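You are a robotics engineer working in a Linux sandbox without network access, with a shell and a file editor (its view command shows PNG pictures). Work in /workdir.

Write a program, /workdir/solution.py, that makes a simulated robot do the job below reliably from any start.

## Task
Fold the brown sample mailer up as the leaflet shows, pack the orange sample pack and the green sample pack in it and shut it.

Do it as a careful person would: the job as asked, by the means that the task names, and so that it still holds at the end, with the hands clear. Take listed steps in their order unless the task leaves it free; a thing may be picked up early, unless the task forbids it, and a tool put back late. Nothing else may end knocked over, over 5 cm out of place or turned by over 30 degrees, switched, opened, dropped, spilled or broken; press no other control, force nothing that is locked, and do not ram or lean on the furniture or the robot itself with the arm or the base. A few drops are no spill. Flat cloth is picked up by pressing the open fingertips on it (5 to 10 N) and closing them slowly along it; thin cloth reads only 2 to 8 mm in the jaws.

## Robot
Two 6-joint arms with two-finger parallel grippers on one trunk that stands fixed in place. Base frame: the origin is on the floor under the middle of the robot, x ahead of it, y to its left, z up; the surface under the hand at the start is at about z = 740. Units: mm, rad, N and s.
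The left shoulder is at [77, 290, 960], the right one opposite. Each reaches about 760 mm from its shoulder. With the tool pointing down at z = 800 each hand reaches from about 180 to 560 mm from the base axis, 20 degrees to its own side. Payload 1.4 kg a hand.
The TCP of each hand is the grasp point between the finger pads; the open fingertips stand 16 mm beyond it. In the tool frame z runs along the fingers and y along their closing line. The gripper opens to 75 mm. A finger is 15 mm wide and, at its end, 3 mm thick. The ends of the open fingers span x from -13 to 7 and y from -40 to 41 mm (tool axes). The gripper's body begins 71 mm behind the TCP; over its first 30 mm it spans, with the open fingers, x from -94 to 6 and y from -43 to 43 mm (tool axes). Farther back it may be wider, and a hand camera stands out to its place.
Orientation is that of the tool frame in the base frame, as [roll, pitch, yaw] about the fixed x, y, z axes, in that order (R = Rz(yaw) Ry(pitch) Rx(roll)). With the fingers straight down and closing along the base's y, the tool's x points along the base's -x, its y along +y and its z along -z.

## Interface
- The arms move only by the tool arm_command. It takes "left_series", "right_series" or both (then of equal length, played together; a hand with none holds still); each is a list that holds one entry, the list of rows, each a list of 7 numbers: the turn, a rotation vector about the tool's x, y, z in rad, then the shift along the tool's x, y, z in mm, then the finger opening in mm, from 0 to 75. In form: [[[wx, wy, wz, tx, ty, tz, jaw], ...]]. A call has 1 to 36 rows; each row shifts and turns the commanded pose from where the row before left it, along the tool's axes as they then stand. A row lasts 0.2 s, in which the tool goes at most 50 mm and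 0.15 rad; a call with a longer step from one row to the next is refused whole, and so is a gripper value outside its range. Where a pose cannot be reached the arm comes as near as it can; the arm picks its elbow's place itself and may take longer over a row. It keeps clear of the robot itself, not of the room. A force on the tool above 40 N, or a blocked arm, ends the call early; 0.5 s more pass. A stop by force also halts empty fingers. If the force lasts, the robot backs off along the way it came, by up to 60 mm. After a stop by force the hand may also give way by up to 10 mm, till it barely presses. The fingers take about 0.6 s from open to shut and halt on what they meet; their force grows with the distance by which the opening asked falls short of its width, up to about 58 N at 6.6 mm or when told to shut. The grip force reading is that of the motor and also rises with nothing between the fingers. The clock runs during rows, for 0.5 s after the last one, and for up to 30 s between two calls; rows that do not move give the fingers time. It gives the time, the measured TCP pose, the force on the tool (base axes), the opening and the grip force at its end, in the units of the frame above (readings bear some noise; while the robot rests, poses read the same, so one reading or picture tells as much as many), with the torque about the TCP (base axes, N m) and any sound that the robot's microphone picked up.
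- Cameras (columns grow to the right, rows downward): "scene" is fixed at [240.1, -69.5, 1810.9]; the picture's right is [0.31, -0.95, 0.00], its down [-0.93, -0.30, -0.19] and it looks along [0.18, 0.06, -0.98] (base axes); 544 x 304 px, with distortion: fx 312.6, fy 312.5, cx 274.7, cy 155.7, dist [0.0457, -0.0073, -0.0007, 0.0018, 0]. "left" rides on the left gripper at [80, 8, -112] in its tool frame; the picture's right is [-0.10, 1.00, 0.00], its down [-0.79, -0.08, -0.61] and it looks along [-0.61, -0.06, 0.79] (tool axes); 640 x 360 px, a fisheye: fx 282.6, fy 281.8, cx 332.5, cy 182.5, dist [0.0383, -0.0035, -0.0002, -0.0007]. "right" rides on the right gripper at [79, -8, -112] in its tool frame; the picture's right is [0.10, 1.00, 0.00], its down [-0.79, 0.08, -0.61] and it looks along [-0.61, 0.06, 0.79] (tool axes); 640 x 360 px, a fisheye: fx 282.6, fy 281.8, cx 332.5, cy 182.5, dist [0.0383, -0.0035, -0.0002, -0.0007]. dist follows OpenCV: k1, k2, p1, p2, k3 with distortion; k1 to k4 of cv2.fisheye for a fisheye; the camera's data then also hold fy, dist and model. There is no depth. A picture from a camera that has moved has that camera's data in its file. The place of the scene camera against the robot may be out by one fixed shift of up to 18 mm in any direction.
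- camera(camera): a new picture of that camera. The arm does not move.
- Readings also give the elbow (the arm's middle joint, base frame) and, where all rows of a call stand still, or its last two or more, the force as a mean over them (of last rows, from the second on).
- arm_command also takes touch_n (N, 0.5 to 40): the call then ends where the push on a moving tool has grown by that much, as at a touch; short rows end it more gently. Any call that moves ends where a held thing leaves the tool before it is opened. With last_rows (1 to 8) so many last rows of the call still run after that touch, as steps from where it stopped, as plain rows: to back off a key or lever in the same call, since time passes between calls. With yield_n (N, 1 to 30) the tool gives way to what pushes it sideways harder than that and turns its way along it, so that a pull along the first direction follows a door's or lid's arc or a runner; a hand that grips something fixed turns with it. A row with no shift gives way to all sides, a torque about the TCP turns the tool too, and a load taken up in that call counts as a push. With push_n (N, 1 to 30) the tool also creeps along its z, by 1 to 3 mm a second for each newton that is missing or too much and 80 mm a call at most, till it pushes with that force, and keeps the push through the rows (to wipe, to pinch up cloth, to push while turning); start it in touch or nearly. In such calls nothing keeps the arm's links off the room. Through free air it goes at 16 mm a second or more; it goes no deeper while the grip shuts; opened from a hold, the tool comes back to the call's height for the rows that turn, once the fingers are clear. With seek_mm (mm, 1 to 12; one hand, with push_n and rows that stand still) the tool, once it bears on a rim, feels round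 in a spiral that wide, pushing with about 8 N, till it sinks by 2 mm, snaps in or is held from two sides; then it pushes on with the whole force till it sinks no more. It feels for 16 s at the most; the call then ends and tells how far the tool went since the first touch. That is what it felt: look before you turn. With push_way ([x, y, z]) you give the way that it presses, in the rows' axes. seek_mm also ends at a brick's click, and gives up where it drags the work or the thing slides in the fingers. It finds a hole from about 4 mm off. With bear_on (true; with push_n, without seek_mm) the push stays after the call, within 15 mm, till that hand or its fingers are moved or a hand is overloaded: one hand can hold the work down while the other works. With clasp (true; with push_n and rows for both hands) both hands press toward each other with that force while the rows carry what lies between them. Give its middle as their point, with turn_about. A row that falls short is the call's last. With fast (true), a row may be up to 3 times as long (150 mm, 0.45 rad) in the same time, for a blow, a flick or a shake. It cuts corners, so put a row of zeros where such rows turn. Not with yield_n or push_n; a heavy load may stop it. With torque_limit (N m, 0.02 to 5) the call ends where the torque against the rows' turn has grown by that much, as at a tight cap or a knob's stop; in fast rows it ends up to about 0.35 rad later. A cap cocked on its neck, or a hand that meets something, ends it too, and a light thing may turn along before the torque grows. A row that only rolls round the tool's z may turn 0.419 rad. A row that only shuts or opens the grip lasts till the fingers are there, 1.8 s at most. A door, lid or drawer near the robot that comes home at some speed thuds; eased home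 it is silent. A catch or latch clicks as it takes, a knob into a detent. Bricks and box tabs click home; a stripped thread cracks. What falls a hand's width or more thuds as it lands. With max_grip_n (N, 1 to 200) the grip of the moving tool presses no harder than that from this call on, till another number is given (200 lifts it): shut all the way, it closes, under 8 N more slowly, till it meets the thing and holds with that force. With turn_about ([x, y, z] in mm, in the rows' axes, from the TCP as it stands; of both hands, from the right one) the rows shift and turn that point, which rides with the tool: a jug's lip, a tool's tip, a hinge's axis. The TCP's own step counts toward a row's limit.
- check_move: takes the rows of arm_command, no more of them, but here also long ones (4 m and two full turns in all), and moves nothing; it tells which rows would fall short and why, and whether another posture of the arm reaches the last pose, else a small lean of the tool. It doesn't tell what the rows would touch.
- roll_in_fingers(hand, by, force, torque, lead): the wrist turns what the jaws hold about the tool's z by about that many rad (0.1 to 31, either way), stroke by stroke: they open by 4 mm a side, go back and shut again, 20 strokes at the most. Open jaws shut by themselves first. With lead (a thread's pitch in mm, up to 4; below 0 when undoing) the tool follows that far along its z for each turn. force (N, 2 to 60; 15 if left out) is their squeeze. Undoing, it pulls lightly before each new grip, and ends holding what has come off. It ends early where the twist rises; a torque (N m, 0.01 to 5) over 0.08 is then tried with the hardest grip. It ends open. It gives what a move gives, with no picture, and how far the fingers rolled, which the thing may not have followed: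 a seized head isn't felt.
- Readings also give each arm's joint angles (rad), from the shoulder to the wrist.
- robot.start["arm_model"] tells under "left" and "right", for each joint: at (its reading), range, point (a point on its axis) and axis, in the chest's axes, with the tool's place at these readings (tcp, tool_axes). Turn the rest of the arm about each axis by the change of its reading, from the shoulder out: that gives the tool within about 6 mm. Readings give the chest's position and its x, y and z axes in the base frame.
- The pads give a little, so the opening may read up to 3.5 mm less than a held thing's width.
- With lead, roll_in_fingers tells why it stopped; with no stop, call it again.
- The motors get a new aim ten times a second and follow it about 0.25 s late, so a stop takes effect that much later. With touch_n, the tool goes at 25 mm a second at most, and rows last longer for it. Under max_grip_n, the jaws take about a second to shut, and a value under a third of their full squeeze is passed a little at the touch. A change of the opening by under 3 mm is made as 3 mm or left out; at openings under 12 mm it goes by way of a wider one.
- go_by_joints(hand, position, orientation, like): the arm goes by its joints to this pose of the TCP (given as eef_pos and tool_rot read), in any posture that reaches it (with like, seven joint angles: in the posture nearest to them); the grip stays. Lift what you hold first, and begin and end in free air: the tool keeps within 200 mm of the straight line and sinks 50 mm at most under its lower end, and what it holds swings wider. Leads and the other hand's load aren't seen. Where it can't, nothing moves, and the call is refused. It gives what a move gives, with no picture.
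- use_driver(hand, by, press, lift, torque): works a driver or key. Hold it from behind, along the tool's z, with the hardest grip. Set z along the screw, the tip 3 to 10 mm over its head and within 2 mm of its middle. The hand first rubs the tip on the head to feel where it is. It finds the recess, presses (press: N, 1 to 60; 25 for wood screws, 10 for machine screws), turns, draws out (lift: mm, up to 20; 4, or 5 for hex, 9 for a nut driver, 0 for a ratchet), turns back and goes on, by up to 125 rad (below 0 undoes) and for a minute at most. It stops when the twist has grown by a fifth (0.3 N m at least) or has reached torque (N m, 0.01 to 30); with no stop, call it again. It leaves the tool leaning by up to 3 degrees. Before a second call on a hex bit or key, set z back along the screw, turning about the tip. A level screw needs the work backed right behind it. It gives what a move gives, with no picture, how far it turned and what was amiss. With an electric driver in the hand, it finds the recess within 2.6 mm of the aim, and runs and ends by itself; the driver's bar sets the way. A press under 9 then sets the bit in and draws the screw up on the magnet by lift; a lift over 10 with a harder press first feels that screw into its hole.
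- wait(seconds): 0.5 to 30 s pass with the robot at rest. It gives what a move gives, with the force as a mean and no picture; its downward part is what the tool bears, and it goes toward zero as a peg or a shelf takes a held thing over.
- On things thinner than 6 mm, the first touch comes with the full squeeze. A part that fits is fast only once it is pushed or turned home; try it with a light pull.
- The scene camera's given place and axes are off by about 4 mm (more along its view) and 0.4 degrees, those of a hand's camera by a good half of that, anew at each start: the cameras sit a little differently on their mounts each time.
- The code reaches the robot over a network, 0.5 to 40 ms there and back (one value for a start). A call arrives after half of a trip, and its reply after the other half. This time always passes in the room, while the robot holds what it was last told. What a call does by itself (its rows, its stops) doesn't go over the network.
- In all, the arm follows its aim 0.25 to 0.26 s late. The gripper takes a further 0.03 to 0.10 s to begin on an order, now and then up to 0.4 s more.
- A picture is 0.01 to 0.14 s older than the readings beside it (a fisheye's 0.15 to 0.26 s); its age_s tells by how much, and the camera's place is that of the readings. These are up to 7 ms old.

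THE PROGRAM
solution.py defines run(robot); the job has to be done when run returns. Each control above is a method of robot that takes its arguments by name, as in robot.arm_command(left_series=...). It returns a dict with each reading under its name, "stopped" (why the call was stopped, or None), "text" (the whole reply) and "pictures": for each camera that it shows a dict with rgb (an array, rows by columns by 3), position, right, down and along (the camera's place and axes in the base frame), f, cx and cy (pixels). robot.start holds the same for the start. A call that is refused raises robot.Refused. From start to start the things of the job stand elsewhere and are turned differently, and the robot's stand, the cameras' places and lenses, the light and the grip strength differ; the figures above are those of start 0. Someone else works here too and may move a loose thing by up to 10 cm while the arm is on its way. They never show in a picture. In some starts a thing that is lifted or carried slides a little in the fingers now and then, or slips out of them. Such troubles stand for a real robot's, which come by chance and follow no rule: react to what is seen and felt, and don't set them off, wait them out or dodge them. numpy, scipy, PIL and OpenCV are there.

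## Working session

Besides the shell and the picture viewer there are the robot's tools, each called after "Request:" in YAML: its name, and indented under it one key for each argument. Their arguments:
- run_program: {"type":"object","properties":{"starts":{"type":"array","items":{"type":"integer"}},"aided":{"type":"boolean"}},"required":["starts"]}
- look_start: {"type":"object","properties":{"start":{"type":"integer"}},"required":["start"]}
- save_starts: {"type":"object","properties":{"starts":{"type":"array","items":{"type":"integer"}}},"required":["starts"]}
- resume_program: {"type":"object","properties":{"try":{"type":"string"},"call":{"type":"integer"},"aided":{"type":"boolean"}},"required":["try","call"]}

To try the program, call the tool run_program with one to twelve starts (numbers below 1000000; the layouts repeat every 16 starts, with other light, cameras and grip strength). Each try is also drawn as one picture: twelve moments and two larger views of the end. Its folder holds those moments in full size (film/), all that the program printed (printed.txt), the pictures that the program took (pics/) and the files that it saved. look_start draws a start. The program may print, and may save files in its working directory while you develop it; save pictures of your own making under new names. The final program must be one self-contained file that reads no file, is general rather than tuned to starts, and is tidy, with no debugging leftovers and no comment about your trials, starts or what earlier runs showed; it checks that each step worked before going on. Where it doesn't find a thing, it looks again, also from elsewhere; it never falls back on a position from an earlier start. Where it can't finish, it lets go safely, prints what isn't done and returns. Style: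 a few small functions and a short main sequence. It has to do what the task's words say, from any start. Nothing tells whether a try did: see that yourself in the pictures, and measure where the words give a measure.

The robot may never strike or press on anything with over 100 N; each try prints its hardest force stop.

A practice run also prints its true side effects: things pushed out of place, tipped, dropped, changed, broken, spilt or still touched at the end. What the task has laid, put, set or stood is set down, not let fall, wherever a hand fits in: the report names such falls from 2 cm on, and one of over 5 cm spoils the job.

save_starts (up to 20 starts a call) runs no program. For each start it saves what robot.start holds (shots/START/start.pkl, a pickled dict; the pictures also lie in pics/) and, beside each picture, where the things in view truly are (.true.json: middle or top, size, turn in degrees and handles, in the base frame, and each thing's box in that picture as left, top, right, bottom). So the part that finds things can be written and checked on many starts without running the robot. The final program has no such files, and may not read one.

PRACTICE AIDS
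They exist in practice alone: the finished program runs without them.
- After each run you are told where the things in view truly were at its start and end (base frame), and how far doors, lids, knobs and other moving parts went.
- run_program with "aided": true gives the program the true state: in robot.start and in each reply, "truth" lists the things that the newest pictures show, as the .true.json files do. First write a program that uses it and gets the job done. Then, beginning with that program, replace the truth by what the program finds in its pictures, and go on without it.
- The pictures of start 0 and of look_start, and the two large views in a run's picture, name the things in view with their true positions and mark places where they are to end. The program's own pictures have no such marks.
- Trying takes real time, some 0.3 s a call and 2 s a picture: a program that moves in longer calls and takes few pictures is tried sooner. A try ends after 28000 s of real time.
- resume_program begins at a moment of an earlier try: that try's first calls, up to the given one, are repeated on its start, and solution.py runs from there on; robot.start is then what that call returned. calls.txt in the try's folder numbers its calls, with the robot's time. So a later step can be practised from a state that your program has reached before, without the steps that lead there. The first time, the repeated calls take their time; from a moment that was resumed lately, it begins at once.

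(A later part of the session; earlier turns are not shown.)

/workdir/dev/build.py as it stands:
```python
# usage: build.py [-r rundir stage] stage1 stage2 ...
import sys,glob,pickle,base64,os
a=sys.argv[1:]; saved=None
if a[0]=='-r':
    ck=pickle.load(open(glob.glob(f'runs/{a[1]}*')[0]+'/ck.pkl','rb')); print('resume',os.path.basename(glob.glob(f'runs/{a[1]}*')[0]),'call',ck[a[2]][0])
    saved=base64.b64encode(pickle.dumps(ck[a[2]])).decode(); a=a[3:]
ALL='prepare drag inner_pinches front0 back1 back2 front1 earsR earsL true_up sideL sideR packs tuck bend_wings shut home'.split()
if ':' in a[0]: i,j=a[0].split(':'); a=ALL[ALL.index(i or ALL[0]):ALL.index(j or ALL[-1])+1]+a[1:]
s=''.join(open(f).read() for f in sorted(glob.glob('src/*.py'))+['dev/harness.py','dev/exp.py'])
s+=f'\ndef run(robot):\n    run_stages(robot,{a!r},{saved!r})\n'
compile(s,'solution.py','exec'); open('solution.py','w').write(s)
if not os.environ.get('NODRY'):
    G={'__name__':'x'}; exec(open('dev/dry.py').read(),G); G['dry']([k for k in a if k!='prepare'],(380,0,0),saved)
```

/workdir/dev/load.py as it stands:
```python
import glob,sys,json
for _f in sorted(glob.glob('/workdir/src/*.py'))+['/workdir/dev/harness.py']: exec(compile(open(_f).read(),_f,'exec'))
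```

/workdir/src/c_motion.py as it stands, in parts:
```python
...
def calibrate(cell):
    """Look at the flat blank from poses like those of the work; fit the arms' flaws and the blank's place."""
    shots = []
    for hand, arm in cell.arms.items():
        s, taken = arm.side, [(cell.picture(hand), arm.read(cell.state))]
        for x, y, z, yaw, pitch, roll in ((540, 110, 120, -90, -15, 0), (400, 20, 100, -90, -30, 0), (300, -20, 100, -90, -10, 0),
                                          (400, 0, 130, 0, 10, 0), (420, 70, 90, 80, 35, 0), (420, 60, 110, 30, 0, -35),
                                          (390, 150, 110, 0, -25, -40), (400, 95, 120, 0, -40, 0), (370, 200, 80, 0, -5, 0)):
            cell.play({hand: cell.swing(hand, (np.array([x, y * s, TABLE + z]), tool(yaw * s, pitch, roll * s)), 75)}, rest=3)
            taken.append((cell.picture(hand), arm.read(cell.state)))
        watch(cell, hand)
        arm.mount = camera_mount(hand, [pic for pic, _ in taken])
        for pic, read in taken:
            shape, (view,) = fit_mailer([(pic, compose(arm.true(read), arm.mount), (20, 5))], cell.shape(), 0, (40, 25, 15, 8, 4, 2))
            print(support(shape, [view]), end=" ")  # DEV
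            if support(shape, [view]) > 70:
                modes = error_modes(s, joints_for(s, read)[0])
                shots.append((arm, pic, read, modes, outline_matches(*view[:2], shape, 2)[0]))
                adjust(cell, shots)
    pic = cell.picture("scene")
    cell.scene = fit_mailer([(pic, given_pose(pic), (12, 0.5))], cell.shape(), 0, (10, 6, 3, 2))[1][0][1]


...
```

```bash
cd /workdir && cat dev/exp.py dev/dry.py
```

```text
def begin(c):
    watch(c,*SIDE); pic=c.picture('scene'); c.place,score=find_blank(pic,given_pose(pic)); print('blank',c.place,round(score,2)); recal(c)
def sn(a): return np.sin(np.radians(a))
def cs(a): return np.cos(np.radians(a))
def hold(c,h,u,v,R,f=20,j=0,z=3,high=100):
    c.travel(**{h:at([u,v,high],R,j)})
    c.go(h,at([u,v,z+6],R,j),at([u,v,z+1],R,j),at([u,v,z],R,j,push=(0,0,-f))); show(c,'hold',[h])
def up(c,h,z=100):
    p,R=c.aim(h); j=c.arms[h].jaw
    c.go(h,(p+[0,0,1],R,j,FREE),(np.r_[p[:2],z],R,j,FREE))
def pinch(c,h,crease,az,L,yaw,pitch,top=44,grip=10,f=22):
    d=np.array([cs(az),sn(az),0]); s=int(np.sign(tool(yaw)[:,1]@d)); j=min(75,L+11); o=np.array([*crease,0.]); Z=np.array([0,0,1.])
    T=lambda r:tool(yaw,pitch-max(r,0)*0.3,s*r); R=T(-3)
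    c.travel(**{h:at(o+d*(L+8)+80*Z,R,j,s)}); c.go(h,at(o+d*(L+8)+4*Z,R,j,s),max_grip_n=200); c.settle(h,1.0)
    c.go(h,at(o+d*(L+7),R,j,s),at(o+d*(L+1.5),R,j,s,-2*Z),speed=15)
    c.go(h,at(o+d*(L-j-1.5)+3*Z,R,j,-s,-f*Z),speed=25)
    g=c.grip(h,0,grip); show(c,'shut',[h])
    c.go(h,*[at(o-d*(1.5+4*max(0,1-r/30))+3*Z,T(r),L+3-r/8,-s,-f*Z,True) for r in np.linspace(0,top,7)],speed=40); show(c,'rolled',[h],[h])
    c.go(h,at(o-d*1.5+3*Z,T(top),L,-s,-8*Z,True)); c.go(h,at(o-d*1.5+4*Z,T(top),75,-s),rest=2,max_grip_n=200)
    c.go(h,at(o+d*L/2+70*Z,R,75)); show(c,'up',[h],[h]); look(c)
def back1(c):
    h='right'; v=-15; T=lambda r:tool(90,-25,r)
    c.go(h,at([-106,v,30],T(-12),75,1),at([-106,v,12],T(-12),75,1,(0,0,-3)),at([-106,v,3],T(-12),75,1,(0,0,-12)),speed=50); show(c,'seesaw',[h])
    c.travel(left=fork(25,75,185)); c.go('left',fork(4.5,75,170),fork(4.5,75),speed=80)
    c.go('left',fork(22),speed=60); show(c,'deep',['left'],['left'])
    c.go(h,at([-30,v,3],T(0),75,-1,(0,0,-18)),at([-30,v,3],T(14),75,-1,(0,0,-22)),speed=40)
    c.go(h,at([-30,v,3],T(14),20,-1,(0,0,-22)),at([-30,v,3],T(-2),20,-1,(0,0,-22)),speed=20); show(c,'held',[h],['left'])
    h='left'
    c.go(h,*[fork(a) for a in range(25,81,5)],speed=90); c.go(h,lidgrip(80,87,14),speed=40); show(c,'top',[h],[h])
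    c.grip(h,0,45); show(c,'grip',[h],[h])
def back2(c,top=164,a=80):
    h='left'; c.angles.update(back=156,lid=-81); B,f=88,6
    for _ in range(30):
        c.go(h,lidgrip(B,np.interp(B,[80,105,150],[87,76,a]),0,f),speed=40); lag=(c.aim(h)[0]-c.tip(h)[0])@[-sn(B),0,cs(B)]+0.25*f; print('%d:%.0f/%.0f'%(B,lag,f),end=' ')
        if B==top and (lag<2 or f>27): break
        f=np.clip(f+np.interp(B,[110,150],[0.25,0.5])*np.clip(lag,-6,10),3,28); B=min(top,B+10*(lag<8))
    print(); show(c,'over',[h],[h])
    c.go(h,lidgrip(top,a,0,10)); dwell(c,7); show(c,'dwelt',[h],[h]); c.angles.update(back=94,lid=-30)
    c.go(h,*[lidgrip(B,a) for B in range(154,93,-5)],speed=60); c.grip(h,40)
    c.go(h,fork(72,50,B=94,lag=0),fork(50,60,B=94,lag=0),fork(50,60,190,B=94,lag=0)); show(c,'out',[h],[h]); c.angles.update({'back':92,'lid':-42,'left back ear':-45,'right back ear':-45})
OTHER={'left':'right','right':'left'}
def inner_pinches(c):
    for h,s in SIDE.items(): pinch(c,h,(-10,168*s),90*s,59.8,0,-8,40,11,24)
def ears(c,h): ear(c,h,-1); ear(c,h,1)
def front0(c): pinch(c,'right',(-61.5,35),180,62.5,90,-14,45,12,25)
def front1(c,top=160):
    h='right'; v=-25; R=tool(90,-35,-12)
    up(c,h,70); look(c)
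    c.travel(right=at([-135,v,70],R),left=at([20,220,130],tool(-45,-35)))
    hold(c,'left',20,45,tool(-90,-35),25,high=80)
    def P(a,f=5,off=0):
        w=np.clip((a-60)/40,0,1); r=62-14*w
        return at([-61.5-r*cs(a)-(4+off)*sn(a),v,max(1,1.5+r*sn(a)-14*(1-w)-(2+off)*cs(a)*w)],R,push=np.array([(1-w+w*sn(a))*min(f,5),0,f*w*cs(a)]))
    c.go(h,at([-131,v,10],R)); c.go(h,at([-131,v,2],R),*[P(a) for a in np.arange(10,141,5)],speed=50); show(c,'over',[h],[h])
    press_wall(c,h,P,top,-1)
    c.go(h,*[P(a,0,8) for a in np.arange(145,75,-10)],speed=80); c.angles.update({'front':94,'left front ear':-38,'right front ear':-38})
    up(c,h); show(c,'out',[h],[h])
def roll(c,h):
    s=SIDE[h]; o=OTHER[h]
    c.go(h,*roll_path(s,[(81,111,101,28),(69,107,107,27),(60,99,112,25),(52,89,114,23),(47,78,113,22),(46,64,112,20),(48,49,110,16),(55,35,104,12),(66,25,102,6),(78,21,102,2),(87,20,100,0)]),speed=50,rest=1); show(c,260,[h],[o])
def roll_path(s,pts,u=20):
    return [at([u,s*v,z],tool(0,-47,-r*s),(w-v)/cs(r),-s) for v,z,w,r in pts]
def anchor(c,h):
    s=SIDE[h]; o=OTHER[h]; up(c,o,110); look(c); hold(c,h,0,25*s,tool(-85*s,-30),22,high=100)
def flap(s,a,r,u=-3,pitch=-22): return at([u,s*(101+r*cs(a)),r*sn(a)],tool(0,pitch,-s*np.interp(a,[0,30,90],[47,50,30])))
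def sweep(c,h):
    s=SIDE[h]; look(c,h); c.travel(**{h:flap(s,30,165)}); c.go(h,flap(s,6,150)); c.go(h,flap(s,0.8,140),speed=40); c.settle(h,1); c.go(h,flap(s,0.9,122),speed=40); show(c,'under',[h],[h]); c.angles[h+' inner']=0
    c.go(h,*[flap(s,a,np.interp(a,[5,30,90],[119,112,108]),np.interp(a,[40,90],[-3,17]),np.interp(a,[40,90],[-22,-47])) for a in (*range(5,85,10),87)],speed=80); show(c,'up',[h],[h])
def dwell(c,t=8): c.state=c.robot.wait(seconds=t)
def fork(a,jaw=26,v=70,r=140,B=None,lag=8):
    R=tool(0,-9-(v-70)/7+np.interp(a,[60,140],[0,8]),-np.interp(a,[50,110,140],[81,68,66]))@rz(max(a-lag,3)); B=a if B is None else B
    p=np.array([61.5+63*cs(B)+(r-63)*cs(a),v,63*sn(B)+(r-63)*sn(a)])
    return p-R@[6.5,jaw/2,0],R,jaw,FREE
def press_wall(c,h,P,top,end):
    for f in np.arange(6,26,1.):
        c.go(h,P(top,f),speed=30)
        u,_,z=c.tip(h)[0]; z+=0.43*c.state[h+'_wrist_force'][2]; u0,_,z0=c.aim(h)[0]
        miss=np.degrees(((z-z0)*-cs(top)+end*(u-u0)*sn(top))/48); print('%.0f'%miss,end=' ')
        if miss<1: break
    show(c,'pressed',[h],[h]); c.go(h,P(top,min(f,7))); dwell(c,7); show(c,'dwelt',[h],[h])
def lidgrip(B,a,jaw=0,f=0,v=68,d=77,lean=28):
    p=np.array([61.5+63*cs(B)+d*cs(a),v,1.5+63*sn(B)+d*sn(a)]); R=ry(-a)@tool(0,lean,-90); F=f*np.array([-sn(B),0,cs(B)])
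    return p,R,jaw,np.r_[F,np.cross(R@TIP-[d*cs(a),0,d*sn(a)],F)]
def be(s,end,e,r=42,off=0,dv=0,z=None):
    R=ry(end*np.interp(e,[-40,-5,35,100,150],[3,17,17,-15,-24] if end>0 else [0,16,16,0,0]))@tool((np.interp(e,[20,100],[93,82]) if end>0 else 76)*s,np.interp(e,[-40,0,90],[40,36,32]))
    return np.array([end*(61.5-r*sn(e)+(off+4)*cs(e)),s*(94.8+dv+r*cs(e)+(off+1.5)*sn(e)),z or np.interp(e,[-40,0,70,160],[34,24,30,16])])-R@[6.5,0,0],R,0,FREE
def ear(c,h,end,top=162):
    s=SIDE[h]; look(c,h); P=lambda *a,**k:be(s,end,*a,**k); name=h+(' back ear' if end>0 else ' front ear')
    p,R,_,_=P(-55,62,dv=45); c.travel(**{h:at([p[0]*0.7,230*s,130],tool(20*s,5))}); c.travel(**{h:(p+[0,0,30],R,0,FREE)})
    c.go(h,P(-65,62,dv=20),P(-65,62,dv=-12),P(-45,56,dv=-18),P(-20,56,dv=-16)); c.angles[name]=178
    c.go(h,*[P(e) for e in np.linspace(0,top,15)],speed=60,rest=3); show(c,'ear',[h],[h]); dwell(c,6)
    c.go(h,*[P(e,off=3,z=14) for e in (130,110,90,70)],P(60,dv=60,z=45)); show(c,'out',[],[h]); c.angles[name]=90
def square(c,h):
    s=SIDE[h]; R=tool(86*s,50); c.travel(**{h:at([0,230*s,130],tool(20*s,5))}); c.travel(**{h:at([0,170*s,90],R,72)}); P=lambda z,j,f=0: at([2,72*s,z],R,j,0,(0,0,-f))
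    c.go(h,at([0,150*s,85],R,72),P(80,72)); c.go(h,P(66,72),P(58,72,5),speed=30); c.go(h,P(55,56,8),P(52,38,9),speed=8,rest=1); show(c,'square',[h],[h])
    c.go(h,P(80,38),at([0,170*s,110],R,0)); show(c,'squared',[h],[h]); c.angles.update(front=90,back=90)
def ease(c,h,end,to=87.8):
    s=SIDE[h]; R=tool(76*s,20); c.travel(**{h:at([0,230*s,130],tool(20*s,5))}); c.travel(**{h:at([0,170*s,110],R)}); P=lambda u,z=52: (np.array([end*u,54*s,z]),R,0,FREE)
    c.go(h,P(10,100),P(40,90),P(44)); c.go(h,P(48),speed=20); c.settle(h,0.7); c.go(h,P(60+62.5*cs(to)-6.5),speed=15,rest=1); show(c,'eased',[h],[h])
    c.go(h,P(45),P(20,100),at([0,170*s,120],tool(60*s,20)))
def latch(c,h):
    s=SIDE[h]; o=OTHER[h]; P=lambda *a:astride(s,*a); c.clicks=0
    c.go(h,P(16,0,13),P(14,3,19),speed=20,rest=1,max_grip_n=200)
    z,f=13,5
    while f<22:
        c.go(h,P(z,f,19),speed=20,rest=2); print(round(c.state[h+'_wrist_force'][2]),end=' ')
        if c.state[h+'_wrist_force'][2]>23 and f>10: break
        z,f=z-0.7,f+3
    show(c,'pressed',[h],[o])
    for j in (14,10,14,10,14,10,14):
        c.go(h,P(z,f,j),speed=20,rest=3); show(c,'j%d'%j,[h],[o])
        if c.clicks: break
    c.go(h,P(9,3,14)); c.go(h,P(9,3,0),rest=2,max_grip_n=25); show(c,'holds',[h],[o]); c.angles.update({h+' outer':90,h+' rim':90,h+' inner':90})
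def astride(s,z,f,j): return np.array([24,(101-max(j,10)/2)*s,z]),tool(0,-47),j,np.array([0,0,-f,0,0,0.])
def release(c,h):
    s=SIDE[h]; R=tool(0,-47); c.go(h,at([24,95*s,14],R,c.arms[h].jaw),speed=20); c.grip(h,30); c.go(h,at([-10,95*s,100],R,30),at([-30,230*s,120],tool(-20*s,-20),30)); watch(c,h); show(c,'released',[h],['scene'])
def true_pack(c,h):
    c.picture('scene'); t=[t for t in c.robot.truth or [] if t['name']==('orange' if h=='left' else 'green')+' sample pack']
    if not t: return np.array([0,300*SIDE[h]]),0
    return compose(inverse(c.frame()),(np.array(t[0]['centre']),DOWN))[0][:2],t[0]['yaw']-c.place[2]
def stow(c,h):
    s=SIDE[h]; look(c); p,R,pitch=take(c,h); c.go(h,at([*p,90],R)); show(c,'lifted',[h],[h])
    P=lambda u,z,lean,j=0,v=0:at([u,v,z],ry(lean)@tool(-90*s,pitch),0)[:2]+(j,FREE)
    c.travel(**{h:P(-10,100,0,v=230*s)}); c.go(h,P(0,95,0),P(20*s,80,-15*s)); show(c,'over',[h],[h]); c.go(h,P(27*s,40,-15*s)); c.go(h,P(27*s,13,-15*s),speed=40); show(c,'down',[h],[h])
    u,lean=(28,-15) if s>0 else (-13,0)
    c.go(h,P(u,9-lean/4,lean),speed=30,rest=1); c.grip(h,50); c.go(h,P(u+lean/4,30,lean,50),P(u+lean,95,lean,50)); show(c,'placed',[h],[h]); c.go(h,P(-10,110,0,50,230*s)); watch(c,h); print(true_pack(c,h))
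def on_lid(a,along,v,n=0): return np.array([62.5+along*cs(a)-n*sn(a),v,64.6+along*sn(a)+n*cs(a)])
def tuckgrip(s,a,t,jaw=0,v=62,d=36,lean=35): return on_lid(a,119.4+d*cs(t-a),v*s,d*sn(t-a)),ry(-t)@tool(0,lean,-90*s),jaw,FREE
def bend_tuck(c,h='right',top=168,to=108):
    s=SIDE[h]; look(c,h); a=c.angles['back']+c.angles['lid']; P=lambda *x,**k:tuckgrip(s,*x,lean=25,**k)
    p,R,_,_=P(a,90); q=P(a,a)[0]
    c.travel(**{h:(q+[0,90*s,20],R,55,FREE)}); c.go(h,(q+[0,40*s,0],R,55,FREE),(q,R,55,FREE)); c.go(h,P(a,90,8),speed=30); c.grip(h,0,15); show(c,'has tuck',[h],[h]); c.angles['tuck']=32
    c.go(h,*[P(a,t) for t in np.linspace(90,top,12)],speed=60); c.angles['tuck']=top-a; dwell(c,4); show(c,'bent',[h],[h])
    c.go(h,*[P(b,top-3) for b in np.linspace(a,to,8)],speed=60,rest=12); c.angles.update(tuck=60,lid=0); show(c,'raised',[h],[h]); c.grip(h,55); show(c,'open',[h],[h])
    c.go(h,P(to-12,top-10,55,v=170)); show(c,'out',[h],[h])
def both(c,stops,speed=100,rest=0,**k): c.play({h:c.line(h,stops(s),speed) for h,s in SIDE.items()},rest,**k)
def clamp(c,h):
    s=SIDE[h]; R=tool(0,-50); look(c); c.travel(**{h:at([-20,200*s,110],R,40)}); c.go(h,at([-30,95*s,90],R,40),at([-18,95*s,30],R,40),rest=1); c.grip(h,0,25); c.go(h,at([-18,95*s,30],R,push=(0,0,-5))); show(c,'clamped',[h],['scene'])
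def unclamp(c,h):
    s=SIDE[h]; p,R=c.aim(h); c.go(h,(p,R,0,FREE)); c.grip(h,36); c.go(h,at([-14,95*s,75],tool(0,-44),36),at([-14,220*s,90],tool(0,-44),36)); show(c,'released',[h],['scene'])
def carry(c,h,to):
    p,R=c.aim(h); c.place=np.array(to,float); c.go(h,(p,R,0,FREE),speed=40,rest=2); show(c,'carried',[h],['scene'])
def winggrip(s,a,W,jaw=0,d=36,along=62):
    return on_lid(a,along,s*(86.7+d*cs(W)),d*sn(W)),ry(-a)@rx(s*max(W,14))@tool(0,18,-90*s),jaw,FREE
def peek(c,label):
    c.picture('left'); A=c.robot.truth; c.picture('right')
    if A: c.robot.truth=A+c.robot.truth
    show(c,label)
def bend_wings(c,top=118,gap=19):
    look(c); a=c.angles['back']+c.angles['lid']; H=list(SIDE); P=wingpush
    c.travel(**{h:winggrip(s,a,0,50,d=110) for h,s in SIDE.items()}); both(c,lambda s:[winggrip(s,a,0,50)]); both(c,lambda s:[winggrip(s,a,0,12)],rest=1); both(c,lambda s:[winggrip(s,a,14,0)],rest=2,max_grip_n=15); show(c,'has wings',H,['left'])
    both(c,lambda s:[winggrip(s,a,W) for W in (30,45,30,20)],70)
    for h,s in SIDE.items():
        c.go(h,*[winggrip(s,a,w) for w in np.linspace(20,top,14)],speed=70); c.angles[h+' wing']=top; dwell(c,4); peek(c,'bent'); c.angles[h+' wing']=66
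        c.go(h,*[winggrip(s,a,w) for w in np.linspace(top,66,6)]); c.grip(h,24); c.go(h,winggrip(s,a,66,24,d=75),winggrip(s,a,40,24,d=80),P(s,a,130,60,25)); peek(c,'off')
        c.angles[h+' wing']=156; c.go(h,P(s,a,110,60,25)); c.go(h,P(s,a,75,55,27),P(s,a,66,33),P(s,a,55,28,26),P(s,a,52,gap,gap-1.5),speed=40,rest=2); show(c,'pinch',[h]); peek(c,'')
    dwell(c,6); peek(c,'dwelt'); both(c,lambda s:[P(s,a,60,34,30),P(s,a,90,40,32),P(s,a,150,40,30)]); c.angles.update({'left wing':90,'right wing':90}); peek(c,'off'); dwell(c,3); peek(c,'later')
def corner(a,T=108,wide=0,v=-5):
    d=np.interp(a,[95,120,150,165,180],[32,38,36,22,0]); A,A0=(on_lid(a,119.4+d*cs(t)+1.5*sn(t),v,d*sn(t)-1.5*cs(t)) for t in (T,T if a>99 else 108)); B=on_lid(a,np.interp(a,[90,120,150],[99,90,84]),v,-1.5)
    R=ry(np.degrees(np.arctan2(A0[2]-B[2],B[0]-A0[0]))-wide/3-max(0,110-a)/3)@tool(90,-40); gap=norm(A0-B)+wide
    return A-R[:,1]*gap/2+[0,0,3.5],R,gap,FREE
def shut(c):
    look(c); a=c.angles['back']+c.angles['lid']; h='right'; L=ry(15)@tool(-88,-40)
    c.travel(right=at([20,-180,215],tool(90,-35),60),left=at([70,190,120],L)); peek(c,'ready')
    c.go(h,(corner(a,45,22)[0]+[-30,-60,22],*corner(a,45,22)[1:]),(corner(a,45,22)[0]+[8,0,22],*corner(a,45,22)[1:])); c.go(h,*[corner(a,T,w) for T,w in ((45,22),(65,18),(80,8),(90,0))],speed=40); c.angles['tuck']=90; peek(c,'on')
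    for b in (100,110,120,130,140,150,157,165,172,178):
        if b==140: c.go('left',at([115,40,60],L),at([105,-8,35],L)); c.go('left',at([65,-8,35],L,push=(-3,0,0)),speed=40); peek(c,'block')
        T=np.interp(b,[130,140,158,178],[90,118,118,90]); c.angles.update({'lid':b-90,'tuck':T,'left wing':88,'right wing':88}); c.go(h,corner((a+b)/2,T),corner(b,T),speed=40); a=b; show(c,b,[h],[h])
        if norm(c.tip(h)[0]-c.aim(h)[0])>25: return
def wingpush(s,a,v,jaw,n=30,along=65,lean=20): return on_lid(a,along,s*v,n-jaw/2),ry(-a)@tool(0,lean,-90*s),jaw,FREE
def home(c):
    h='right'; R=tool(90,-30); L=ry(15)@tool(-88,-40); j=c.arms[h].jaw
    c.go('left',at([80,-8,35],L),speed=30); c.go('left',at([105,30,50],L),at([70,190,120],L)); c.go(h,at([-50,-5,90],R,j),at([-42,0,80],R),speed=40); show(c,'off',[h],[h])
    for f in (5,10): c.go(h,at([-42,0,66],R,push=(0,0,-f)),speed=30,rest=2); show(c,f,[h],[h])
    up(c,h,120); look(c)
def room(c,h,stop): return joints_for(SIDE[h],c.arms[h].reading_for(c.to_base(*stop[:2])))[1]
def take(c,h):
    p,yaw=true_pack(c,h)
    R,pitch=max(((tool(yaw+k,pitch,roll),pitch) for roll in (0,-12,12) for pitch in (-25,-10,5,20) for k in (0,180)),key=lambda o:min(8,*(room(c,h,at([*p,z],o[0],75)) for z in (4,90))))
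    c.travel(**{h:at([*p,90],R,75)}); c.go(h,at([*p,30],R,75)); c.go(h,at([*p,5],R,75),speed=50); c.settle(h,1.5); show(c,'around',[h],[h])
    c.grip(h,0,10); return p,R,pitch
def set_aside(c,h):
    p,R,pitch=take(c,h); q,Q=c.from_base((np.array([360,440,800.] if h=='left' else [400,-385,800.]),tool(0,pitch)))
    c.go(h,at([*p,20],R),at([*q[:2],20],Q)); c.go(h,at([*q[:2],5],Q),speed=40,rest=1); c.grip(h,70); c.go(h,at([*q[:2],70],Q,70)); show(c,'aside',[h],[h]); watch(c,h)
def drag(c,goal=(386,0,0),f=5):
    lag={s:9 for s in (1,-1)}
    for _ in range(6):
        start=c.place.copy(); d=np.array(goal)-start
        if norm(d*[1,0.8,3])<7: break
        spot={s:rz(-d[2]/2-start[2])@[0,100*s,0] for s in lag}; where=lambda pl,s:compose(frame(pl),(spot[s],DOWN))[0]
        way={s:where(goal,s)-where(start,s) for s in lag}; way={s:w/max(norm(w),4) for s,w in way.items()}
        P=lambda s,z,f=0,t=0: at(spot[s]+[0,0,z]+c.frame()[1].T@way[s]*lag[s]*t*(f>0),tool(-90*s-start[2]-d[2]*t,-15),push=(0,0,-f))
        c.travel(**{h:P(s,60) for h,s in SIDE.items()}); both(c,lambda s:[P(s,12)]); both(c,lambda s:[P(s,4),P(s,3,f)],30); show(c,'down',SIDE)
        paths={h:[] for h in SIDE}
        for t in np.linspace(0,1,int(norm(d*[1,1,2])/8)+6):
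            c.place=start+d*t
            for h,s in SIDE.items(): paths[h].append((c.to_base(*P(s,3,f,t)[:2]),0,c.arms[h].load))
        c.play(paths,rest=1); show(c,'dragged',SIDE); both(c,lambda s:[P(s,8,0,1),P(s,60,0,1)]); look(c)
        for s in lag: lag[s]=np.clip(lag[s]+0.7*(where(goal,s)-where(c.place,s))@way[s],2,25)
        print('lag',lag[1].round(),lag[-1].round())
def prepare(c):
    begin(c)
    for h in SIDE: set_aside(c,h)
def true_up(c,h='left'):
    for _ in range(4):
        look(c,h); F,B=c.angles['front'],c.angles['back']
        if min(F,B)<85: square(c,h)
        elif max(F,B)>90.3: ease(c,h,1 if B>F else -1)
        else: return
def side(c,h): sweep(c,h); roll(c,h); latch(c,h)
def packs(c): release(c,'right'); release(c,'left'); stow(c,'left'); stow(c,'right')
def tuck(c): clamp(c,'left'); carry(c,'left',(388,5,-2)); bend_tuck(c); carry(c,'left',(376,0,-1)); unclamp(c,'left')
def earsR(c): ears(c,'right')
def earsL(c): anchor(c,'right'); ears(c,'left')
def sideL(c): side(c,'left')
def sideR(c): up(c,'right',110); side(c,'right')
def recal(c):
    calibrate(c); c.gauge=true_place(c.robot.truth)-c.place if c.robot.truth else 0; print('gauge',c.gauge)
# ideal robot; prints limits and clearances.  usage: dry.py x y yaw stage...
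exec(open('/workdir/dev/load.py').read()); exec(open('/workdir/dev/model.py').read()); exec(open('/workdir/dev/exp.py').read())
import collections
GRID={}
for _n,(_,_,_,_o) in PANELS.items():
    _o=np.array(_o,np.float32); _g=[(u,v,1.5) for u in np.arange(-130,305,9.) for v in np.arange(-230,231,9.) if cv2.pointPolygonTest(_o,(u,v),False)>0]
    GRID[_n]=np.r_[np.array(_g).reshape(-1,3),EDGE_POINTS[OWNER==list(PANELS).index(_n)]]
class Fake:
    Refused=Exception; truth=None; n=0; dry=True; cell=None
    def __init__(s):
        s.pose={h:(np.array([290.0,420*SIDE[h],970]),DOWN) for h in SIDE}; s.jaw={h:75 for h in SIDE}; s.t=0; s.start=s.state(); s.worst={}
    def state(s):
        d={'stopped':None,'time':s.t,'text':'','pictures':{k:None for k in('left','right','scene')}}
        for h in SIDE:
            d[h+'_eef_pos']=s.pose[h][0]; d[h+'_tool_rot']=Rotation.from_matrix(s.pose[h][1]).as_euler('xyz'); d[h+'_finger_gap']=s.jaw[h]; d[h+'_wrist_force']=[0,0,0]
        return d
    def arm_command(s,**kw):
        hs=[h for h in SIDE if h+'_series' in kw]; s.n+=1; s.t+=0.5; c=s.cell
        P={n:compose(c.frame(),p) for n,p in fold(getattr(c,'angles',{})).items() if n}; X={n:GRID[n]@P[n][1].T+P[n][0] for n in P}; X={n:x for n,x in X.items() if x[:,2].max()>TABLE+8}
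        for i in range(len(kw[hs[0]+'_series'][0])):
            s.t+=0.2; w={}
            for h in hs:
                r=kw[h+'_series'][0][i]; s.pose[h]=compose(s.pose[h],(np.array(r[3:6]),turn(r[:3]))); s.jaw[h]=r[6]
                w['body']=min(w.get('body',999),body_gap(SIDE[h],s.pose[h],r[6])); w['room'+h[0]]=joints_for(SIDE[h],s.pose[h])[1]
                true=c.arms[h].aims.pop(0); w['table']=min(w.get('table',999),table_gap(SIDE[h],true,r[6])+6)
                a,b,rad=arm_caps(SIDE[h],true,r[6]); w['tips']=min(w.get('tips',999),a[:4,2].min()-TABLE+9)
                for n,x in X.items():
                    D=segd(a[:,None],b[:,None],x[None],x[None])-rad[:,None]; k=D.min(1).argmin()
                    w[h[0]+('fin' if k<6 else 'cam' if k in(11,12) else 'body')+':'+n]=D.min()+9
            w['arm']=arm_gap(s.pose['left'],s.jaw['left'],s.pose['right'],s.jaw['right'])
            for k in w: s.worst[k]=min(s.worst.get(k,999),w[k])
        return s.state()
    def wait(s,seconds): s.t+=seconds; return s.state()
    def camera(s,camera): return s.state()
_row=Arm.row
def row(s,pose,jaw,load): s.__dict__.setdefault('aims',[]).append(pose); return _row(s,pose,jaw,load)
Arm.row=row
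Cell.settle=lambda *a,**k:None
def show(c,label='',hands=(),cams=()):
    bad={k:int(v)-9*(':' in k)-6*(k=='table') for k,v in c.robot.worst.items() if v<(12 if k[:4]!='room' else 5)}
    if bad: print(label,str(bad).replace("'",''))
    c.robot.worst={}
def angles(c): return collections.defaultdict(float)
def dry(stages,place=None,saved=None):
    c=Cell(Fake()); c.robot.cell=c
    if saved:
        n,blob=pickle.loads(base64.b64decode(saved)); d,arms,st=pickle.loads(blob); c.__dict__.update(d)
        for h in arms: c.arms[h].__dict__.update(arms[h]); c.robot.pose[h]=c.arms[h].told; c.robot.jaw[h]=c.arms[h].jaw
        c.state=c.robot.state()
    else: c.place=np.array(place,float)
    for name in stages: eval(name if '(' in name else name+'(c)'); show(c,'end '+name)
    print('time',round(c.robot.t))
if __name__=='__main__': dry(sys.argv[4:],sys.argv[1:4])
```

```bash
cd /workdir && sed -i "s/if k!='prepare'\]/if k not in('prepare','recal')]/; s/ALL='prepare drag /ALL='prepare drag recal /" dev/build.py && sed -i 's/((540, 110, 120, -90, -15, 0)/((520, 110, 120, -90, -20, 0)/; s/(400, 0, 130, 0, 10, 0)/(400, 0, 130, 0, 0, 0)/' src/c_motion.py && python3 dev/build.py prepare:drag recal look | tail -5; cat dev/load.py dev/model.py | head -60
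```

```text
time 4
import glob,sys,json
for _f in sorted(glob.glob('/workdir/src/*.py'))+['/workdir/dev/harness.py']: exec(compile(open(_f).read(),_f,'exec'))
# ---- offline collision model
CAPS=[(0,1,[0,1,14],[-2,12,-58],4),(0,1,[-5,1,14],[-62,12,-56],4),(0,1,[0,14,-60],[-70,14,-62],10),
   (0,0,[-82,-32,-80],[-82,32,-80],12),(0,0,[-6,-32,-80],[-6,32,-80],12),(0,0,[-82,32,-80],[-6,32,-80],12),(0,0,[-82,-32,-80],[-6,-32,-80],12),
   (0,0,[-44,0,-100],[-44,0,-166],31),(0,0,[84,-8,-118],[84,8,-118],14),(0,0,[-20,0,-125],[80,0,-120],5),
   (1,0,[5.7,-7,6.6],[7,1,-9],43.5),(1,0,[45,0,-6],[72,0,72.5],33),(1,0,[0,0,0],[77,0,0],33),(2,0,[31,0,60],[240,0,67],40)]
ISHAND=np.array([c[0]==0 for c in CAPS for _ in range(1+c[1])])
def arm_caps(side,pose,jaw):
    q=joints_for(side,pose)[0]; _,pts,_=chain(side,q)
    r3 = rz(-side * q[0]) @ ry(q[1]) @ ry(q[2] - 90); F=[pose,(pts[3],r3@ry(q[3])),(pts[2],r3)]
    a=[];b=[];r=[]
    for f,fin,p,q_,rad in CAPS:
        for s in ((1,-1) if fin else (1,)):
            off=np.array([0,s*jaw/2*fin,0]); a.append(F[f][0]+F[f][1]@(np.multiply(p,[1,s,1])+off)); b.append(F[f][0]+F[f][1]@(np.multiply(q_,[1,s,1])+off)); r.append(rad)
    return np.array(a),np.array(b),np.array(r)
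def segd(p,q,r,s):
    d1=q-p;d2=s-r;w=p-r; a=(d1*d1).sum(-1)+1e-9;e=(d2*d2).sum(-1)+1e-9;f=(d2*w).sum(-1);c=(d1*w).sum(-1);b=(d1*d2).sum(-1)
    u=np.clip((b*f-c*e)/(a*e-b*b+1e-6),0,1); t=np.clip((b*u+f)/e,0,1); u=np.clip((b*t-c)/a,0,1)
    return norm(w+d1*u[...,None]-d2*t[...,None],axis=-1)
def arm_gap(pl,jl,pr,jr):
    a,b,r=arm_caps(1,pl,jl); c,d,_=arm_caps(-1,pr,jr)
    D=segd(a[:,None],b[:,None],c[None],d[None])-r[:,None]-r-8*(ISHAND[:,None]^ISHAND[None])
    return D.min()
def body_gap(side,pose,jaw):
    a,b,r=arm_caps(side,pose,jaw); X=np.r_[a,b]; dx=X[:,0]-163; dz=np.maximum(X[:,2]-861,810-X[:,2])
    return (np.hypot(np.maximum(dx,0),np.maximum(dz,0))+np.minimum(np.maximum(dx,dz),0)-np.r_[r,r]).min()-6
def table_gap(side,pose,jaw):
    a,b,r=arm_caps(side,pose,jaw); return (np.minimum(a[:,2],b[:,2])-r)[4:].min()-TABLE
```

Request:
run_program:
  starts: [0,6,10]
  aided: true

```text
start 0: the program ran to its end; ended at 198 s after 142 calls; force stops 0; side effects: none; picture: runs/100_start0/film.png
truly, at the start (base frame, mm): brown sample mailer middle [307.0, -7.0, 741.0], turned -90.0 degrees; orange sample pack middle [333.0, 301.0, 749.0], turned -58.0 degrees; brown sample mailer inside top [311.0, -7.0, 743.0], turned -90.0 degrees; green sample pack middle [406.0, -346.0, 749.0], turned 161.0 degrees; brown sample mailer left outer wall middle [306.0, 123.0, 741.0], turned to 0.0 degrees (shut 90.0, open 0.0); brown sample mailer left wall top middle [306.0, 158.0, 741.0], turned to 0.0 degrees (shut 90.0, open 0.0); brown sample mailer right wall top middle [308.0, -172.0, 741.0], turned to 0.0 degrees (shut 90.0, open 0.0); brown sample mailer right inner wall middle [308.0, -206.0, 741.0], turned to 0.0 degrees (shut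 90.0, open 0.0); brown sample mailer right outer wall middle [308.0, -137.0, 741.0], turned to 0.0 degrees (shut 90.0, open 0.0); brown sample mailer left inner wall middle [306.0, 192.0, 741.0], turned to 0.0 degrees (shut 90.0, open 0.0); brown sample mailer right back ear middle [400.0, -129.0, 741.0], turned to 0.0 degrees (shut 90.0, open 0.0); brown sample mailer left back ear middle [398.0, 116.0, 741.0], turned to 0.0 degrees (shut 90.0, open 0.0); brown sample mailer left front ear middle [215.0, 115.0, 741.0], turned to -0.0 degrees (shut 90.0, open 0.0); brown sample mailer right front ear middle [216.0, -130.0, 741.0], turned to -0.0 degrees (shut 90.0, open 0.0); brown sample mailer right lid wing middle [493.0, -116.0, 741.0], turned to 0.0 degrees (shut 90.0, open 0.0); brown sample mailer back wall middle [400.0, -6.0, 741.0], turned to -0.0 degrees (shut 90.0, open 0.0)
truly, at the end (base frame, mm): brown sample mailer middle [383.0, -2.0, 742.0], turned -89.0 degrees; orange sample pack middle [365.0, 435.0, 749.0], turned 0.0 degrees; brown sample mailer inside top [387.0, -2.0, 743.0], turned -89.0 degrees; green sample pack middle [405.0, -386.0, 749.0], turned -179.0 degrees; brown sample mailer right inner wall middle [388.0, -201.0, 742.0], turned to -0.0 degrees (shut 90.0, open 0.0); brown sample mailer left inner wall middle [378.0, 197.0, 742.0], turned to 0.0 degrees (shut 90.0, open 0.0); brown sample mailer right wall top middle [387.0, -167.0, 742.0], turned to 0.0 degrees (shut 90.0, open 0.0); brown sample mailer left wall top middle [379.0, 163.0, 742.0], turned to 0.0 degrees (shut 90.0, open 0.0); brown sample mailer right outer wall middle [386.0, -132.0, 742.0], turned to -0.0 degrees (shut 90.0, open 0.0); brown sample mailer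 left outer wall middle [380.0, 128.0, 742.0], turned to 0.0 degrees (shut 90.0, open 0.0); brown sample mailer left back ear middle [472.0, 123.0, 742.0], turned to 0.0 degrees (shut 90.0, open 0.0); brown sample mailer right back ear middle [478.0, -122.0, 742.0], turned to 0.0 degrees (shut 90.0, open 0.0); brown sample mailer right front ear middle [294.0, -126.0, 742.0], turned to 0.0 degrees (shut 90.0, open 0.0); brown sample mailer left front ear middle [289.0, 118.0, 742.0], turned to 0.0 degrees (shut 90.0, open 0.0); brown sample mailer left lid wing middle [566.0, 113.0, 742.0], turned to 0.0 degrees (shut 90.0, open 0.0); brown sample mailer right lid wing middle [571.0, -108.0, 742.0], turned to 0.0 degrees (shut 90.0, open 0.0)
truly, parts that move: brown sample mailer left outer wall turns from 90 (shut) to 0 (open) degrees: 0 at the start, 0 to 0 on the way, 0 at the end; brown sample mailer left wall top turns from 90 (shut) to 0 (open) degrees: 0 at the start, 0 to 0 on the way, 0 at the end; brown sample mailer right wall top turns from 90 (shut) to 0 (open) degrees: 0 at the start, 0 to 0 on the way, 0 at the end; brown sample mailer right inner wall turns from 90 (shut) to 0 (open) degrees: 0 at the start, 0 to 0 on the way, -0 at the end; brown sample mailer right outer wall turns from 90 (shut) to 0 (open) degrees: 0 at the start, 0 to 0 on the way, -0 at the end; brown sample mailer left inner wall turns from 90 (shut) to 0 (open) degrees: 0 at the start, 0 to 0 on the way, 0 at the end; brown sample mailer right back ear turns from 90 (shut) to 0 (open) degrees: 0 at the start, 0 to 0 on the way, 0 at the end; brown sample mailer left back ear turns from 90 (shut) to 0 (open) degrees: 0 at the start, 0 to 0 on the way, 0 at the end
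[-0.3 -1.1 -0.7]
137 after recal: |box [0. 0. 0.] z1 t0| 
== look call 137 t 195.1
141 LOOK [383.  -1.   2.] moved [-0.  0. -0.] s641 err[ 0.2 -0.1  0.1] 
142 after look: |box [ 0.2 -0.1 0.1] z1 t0|

start 6: the program ran to its end; ended at 238 s after 156 calls; force stops 0; side effects: none; picture: runs/100_start6/film.png
truly, at the start (base frame, mm): brown sample mailer middle [453.0, -95.0, 741.0], turned -147.0 degrees; orange sample pack middle [387.0, 337.0, 749.0], turned 98.0 degrees; brown sample mailer inside top [455.0, -98.0, 743.0], turned -147.0 degrees; green sample pack middle [380.0, -372.0, 749.0], turned 84.0 degrees; brown sample mailer front wall middle [402.0, -17.0, 741.0], turned to 0.0 degrees (shut 90.0, open 0.0); brown sample mailer right front ear middle [300.0, -85.0, 741.0], turned to -0.0 degrees (shut 90.0, open 0.0); brown sample mailer right inner wall middle [287.0, -204.0, 741.0], turned to 0.0 degrees (shut 90.0, open 0.0); brown sample mailer right wall top middle [315.0, -185.0, 741.0], turned to 0.0 degrees (shut 90.0, open 0.0); brown sample mailer left front ear middle [505.0, 49.0, 741.0], turned to -0.0 degrees (shut 90.0, open 0.0); brown sample mailer right outer wall middle [344.0, -166.0, 741.0], turned to 0.0 degrees (shut 90.0, open 0.0); brown sample mailer right back ear middle [401.0, -239.0, 741.0], turned to 0.0 degrees (shut 90.0, open 0.0); brown sample mailer right lid wing middle [462.0, -311.0, 741.0], turned to 0.0 degrees (shut 90.0, open 0.0); brown sample mailer back wall middle [504.0, -173.0, 741.0], turned to -0.0 degrees (shut 90.0, open 0.0); brown sample mailer left outer wall middle [562.0, -24.0, 741.0], turned to 0.0 degrees (shut 90.0, open 0.0); brown sample mailer left wall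 top middle [591.0, -5.0, 741.0], turned to 0.0 degrees (shut 90.0, open 0.0); brown sample mailer lid middle [554.0, -249.0, 741.0], turned to 0.0 degrees (shut 90.0, open 0.0)
truly, at the end (base frame, mm): brown sample mailer middle [403.0, 6.0, 742.0], turned -90.0 degrees; orange sample pack middle [318.0, 322.0, 749.0], turned 99.0 degrees; brown sample mailer inside top [407.0, 6.0, 743.0], turned -90.0 degrees; green sample pack middle [420.0, -383.0, 749.0], turned 1.0 degrees; brown sample mailer left inner wall middle [403.0, 206.0, 742.0], turned to 0.0 degrees (shut 90.0, open 0.0); brown sample mailer right inner wall middle [403.0, -193.0, 742.0], turned to 0.0 degrees (shut 90.0, open 0.0); brown sample mailer left wall top middle [403.0, 171.0, 742.0], turned to 0.0 degrees (shut 90.0, open 0.0); brown sample mailer right wall top middle [403.0, -159.0, 742.0], turned to 0.0 degrees (shut 90.0, open 0.0); brown sample mailer left outer wall middle [403.0, 136.0, 742.0], turned to -0.0 degrees (shut 90.0, open 0.0); brown sample mailer right outer wall middle [403.0, -124.0, 742.0], turned to 0.0 degrees (shut 90.0, open 0.0); brown sample mailer left back ear middle [494.0, 129.0, 742.0], turned to 0.0 degrees (shut 90.0, open 0.0); brown sample mailer left front ear middle [311.0, 129.0, 742.0], turned to 0.0 degrees (shut 90.0, open 0.0); brown sample mailer right back ear middle [495.0, -116.0, 742.0], turned to 0.0 degrees (shut 90.0, open 0.0); brown sample mailer right front ear middle [312.0, -116.0, 742.0], turned to 0.0 degrees (shut 90.0, open 0.0); brown sample mailer left lid wing middle [588.0, 117.0, 742.0], turned to 0.0 degrees (shut 90.0, open 0.0); brown sample mailer right lid wing middle [589.0, -104.0, 742.0], turned to 0.0 degrees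 (shut 90.0, open 0.0)
truly, parts that move: brown sample mailer front wall turns from 90 (shut) to 0 (open) degrees: 0 at the start, 0 to 0 on the way, 0 at the end; brown sample mailer right front ear turns from 90 (shut) to 0 (open) degrees: -0 at the start, -0 to -0 on the way, 0 at the end; brown sample mailer right inner wall turns from 90 (shut) to 0 (open) degrees: 0 at the start, 0 to 0 on the way, 0 at the end; brown sample mailer right wall top turns from 90 (shut) to 0 (open) degrees: 0 at the start, 0 to 0 on the way, 0 at the end; brown sample mailer left front ear turns from 90 (shut) to 0 (open) degrees: -0 at the start, -0 to -0 on the way, 0 at the end; brown sample mailer right outer wall turns from 90 (shut) to 0 (open) degrees: 0 at the start, 0 to 0 on the way, 0 at the end; brown sample mailer right back ear turns from 90 (shut) to 0 (open) degrees: 0 at the start, 0 to 0 on the way, 0 at the end; brown sample mailer right lid wing turns from 90 (shut) to 0 (open) degrees: 0 at the start, 0 to 0 on the way, 0 at the end
auge [13.9 -2.1 -0.1]
151 after recal: |box [0. 0. 0.] z1 t0| 
== look call 151 t 234.8
155 LOOK [389.   7.  -0.] moved [-0. -1. -0.] s649 err[0.2 0.9 0.1] 
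156 after look: |box [0.2 0.9 0.1] z1 t0|

start 10: the program ran to its end; ended at 229 s after 160 calls; force stops 0; side effects: none; picture: runs/100_start10/film.png
truly, at the start (base frame, mm): brown sample mailer middle [390.0, 101.0, 741.0], turned -78.0 degrees; orange sample pack middle [412.0, 478.0, 749.0], turned 130.0 degrees; brown sample mailer inside top [394.0, 102.0, 743.0], turned -78.0 degrees; green sample pack middle [466.0, -183.0, 749.0], turned 16.0 degrees; brown sample mailer right front ear middle [327.0, -39.0, 741.0], turned to -0.0 degrees (shut 90.0, open 0.0); brown sample mailer left outer wall middle [362.0, 228.0, 741.0], turned to 0.0 degrees (shut 90.0, open 0.0); brown sample mailer left wall top middle [355.0, 262.0, 741.0], turned to 0.0 degrees (shut 90.0, open 0.0); brown sample mailer left front ear middle [275.0, 200.0, 741.0], turned to -0.0 degrees (shut 90.0, open 0.0); brown sample mailer left inner wall middle [347.0, 295.0, 741.0], turned to 0.0 degrees (shut 90.0, open 0.0); brown sample mailer front wall middle [300.0, 81.0, 741.0], turned to 0.0 degrees (shut 90.0, open 0.0); brown sample mailer right outer wall middle [419.0, -26.0, 741.0], turned to 0.0 degrees (shut 90.0, open 0.0); brown sample mailer right wall top middle [426.0, -60.0, 741.0], turned to 0.0 degrees (shut 90.0, open 0.0); brown sample mailer left back ear middle [454.0, 240.0, 741.0], turned to 0.0 degrees (shut 90.0, open 0.0); brown sample mailer right inner wall middle [433.0, -94.0, 741.0], turned to 0.0 degrees (shut 90.0, open 0.0); brown sample mailer back wall middle [481.0, 121.0, 741.0], turned to -0.0 degrees (shut 90.0, open 0.0); brown sample mailer right back ear middle [506.0, 1.0, 741.0], turned to 0.0 degrees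 (shut 90.0, open 0.0)
truly, at the end (base frame, mm): brown sample mailer middle [393.0, 1.0, 742.0], turned -91.0 degrees; orange sample pack middle [376.0, 442.0, 749.0], turned 0.0 degrees; brown sample mailer inside top [397.0, 1.0, 743.0], turned -91.0 degrees; green sample pack middle [402.0, -377.0, 749.0], turned 0.0 degrees; brown sample mailer left inner wall middle [397.0, 200.0, 742.0], turned to 0.0 degrees (shut 90.0, open 0.0); brown sample mailer right inner wall middle [390.0, -198.0, 742.0], turned to 0.0 degrees (shut 90.0, open 0.0); brown sample mailer right wall top middle [390.0, -164.0, 742.0], turned to 0.0 degrees (shut 90.0, open 0.0); brown sample mailer left wall top middle [396.0, 166.0, 742.0], turned to 0.0 degrees (shut 90.0, open 0.0); brown sample mailer right outer wall middle [391.0, -129.0, 742.0], turned to -0.0 degrees (shut 90.0, open 0.0); brown sample mailer left outer wall middle [396.0, 131.0, 742.0], turned to 0.0 degrees (shut 90.0, open 0.0); brown sample mailer right back ear middle [483.0, -123.0, 742.0], turned to 0.0 degrees (shut 90.0, open 0.0); brown sample mailer left back ear middle [487.0, 122.0, 742.0], turned to 0.0 degrees (shut 90.0, open 0.0); brown sample mailer left front ear middle [304.0, 125.0, 742.0], turned to 0.0 degrees (shut 90.0, open 0.0); brown sample mailer right front ear middle [299.0, -120.0, 742.0], turned to 0.0 degrees (shut 90.0, open 0.0); brown sample mailer right lid wing middle [577.0, -113.0, 742.0], turned to 0.0 degrees (shut 90.0, open 0.0); brown sample mailer left lid wing middle [581.0, 108.0, 742.0], turned to 0.0 degrees (shut 90.0, open 0.0)
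truly, parts that move: brown sample mailer right front ear turns from 90 (shut) to 0 (open) degrees: -0 at the start, -0 to -0 on the way, 0 at the end; brown sample mailer left outer wall turns from 90 (shut) to 0 (open) degrees: 0 at the start, 0 to 0 on the way, 0 at the end; brown sample mailer left wall top turns from 90 (shut) to 0 (open) degrees: 0 at the start, 0 to 0 on the way, 0 at the end; brown sample mailer left front ear turns from 90 (shut) to 0 (open) degrees: -0 at the start, -0 to -0 on the way, 0 at the end; brown sample mailer left inner wall turns from 90 (shut) to 0 (open) degrees: 0 at the start, 0 to 0 on the way, 0 at the end; brown sample mailer front wall turns from 90 (shut) to 0 (open) degrees: 0 at the start, 0 to 0 on the way, 0 at the end; brown sample mailer right outer wall turns from 90 (shut) to 0 (open) degrees: 0 at the start, 0 to 0 on the way, -0 at the end; brown sample mailer right wall top turns from 90 (shut) to 0 (open) degrees: 0 at the start, 0 to 0 on the way, 0 at the end
e [ 8.6  5.2 -0.1]
155 after recal: |box [0. 0. 0.] z1 t0| 
== look call 155 t 226.2
159 LOOK [384.  -3.  -1.] moved [0. 1. 0.] s599 err[-0.1 -0.9 -0. ] 
160 after look: |box [-0.1 -0.9 -0. ] z1 t0|
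```

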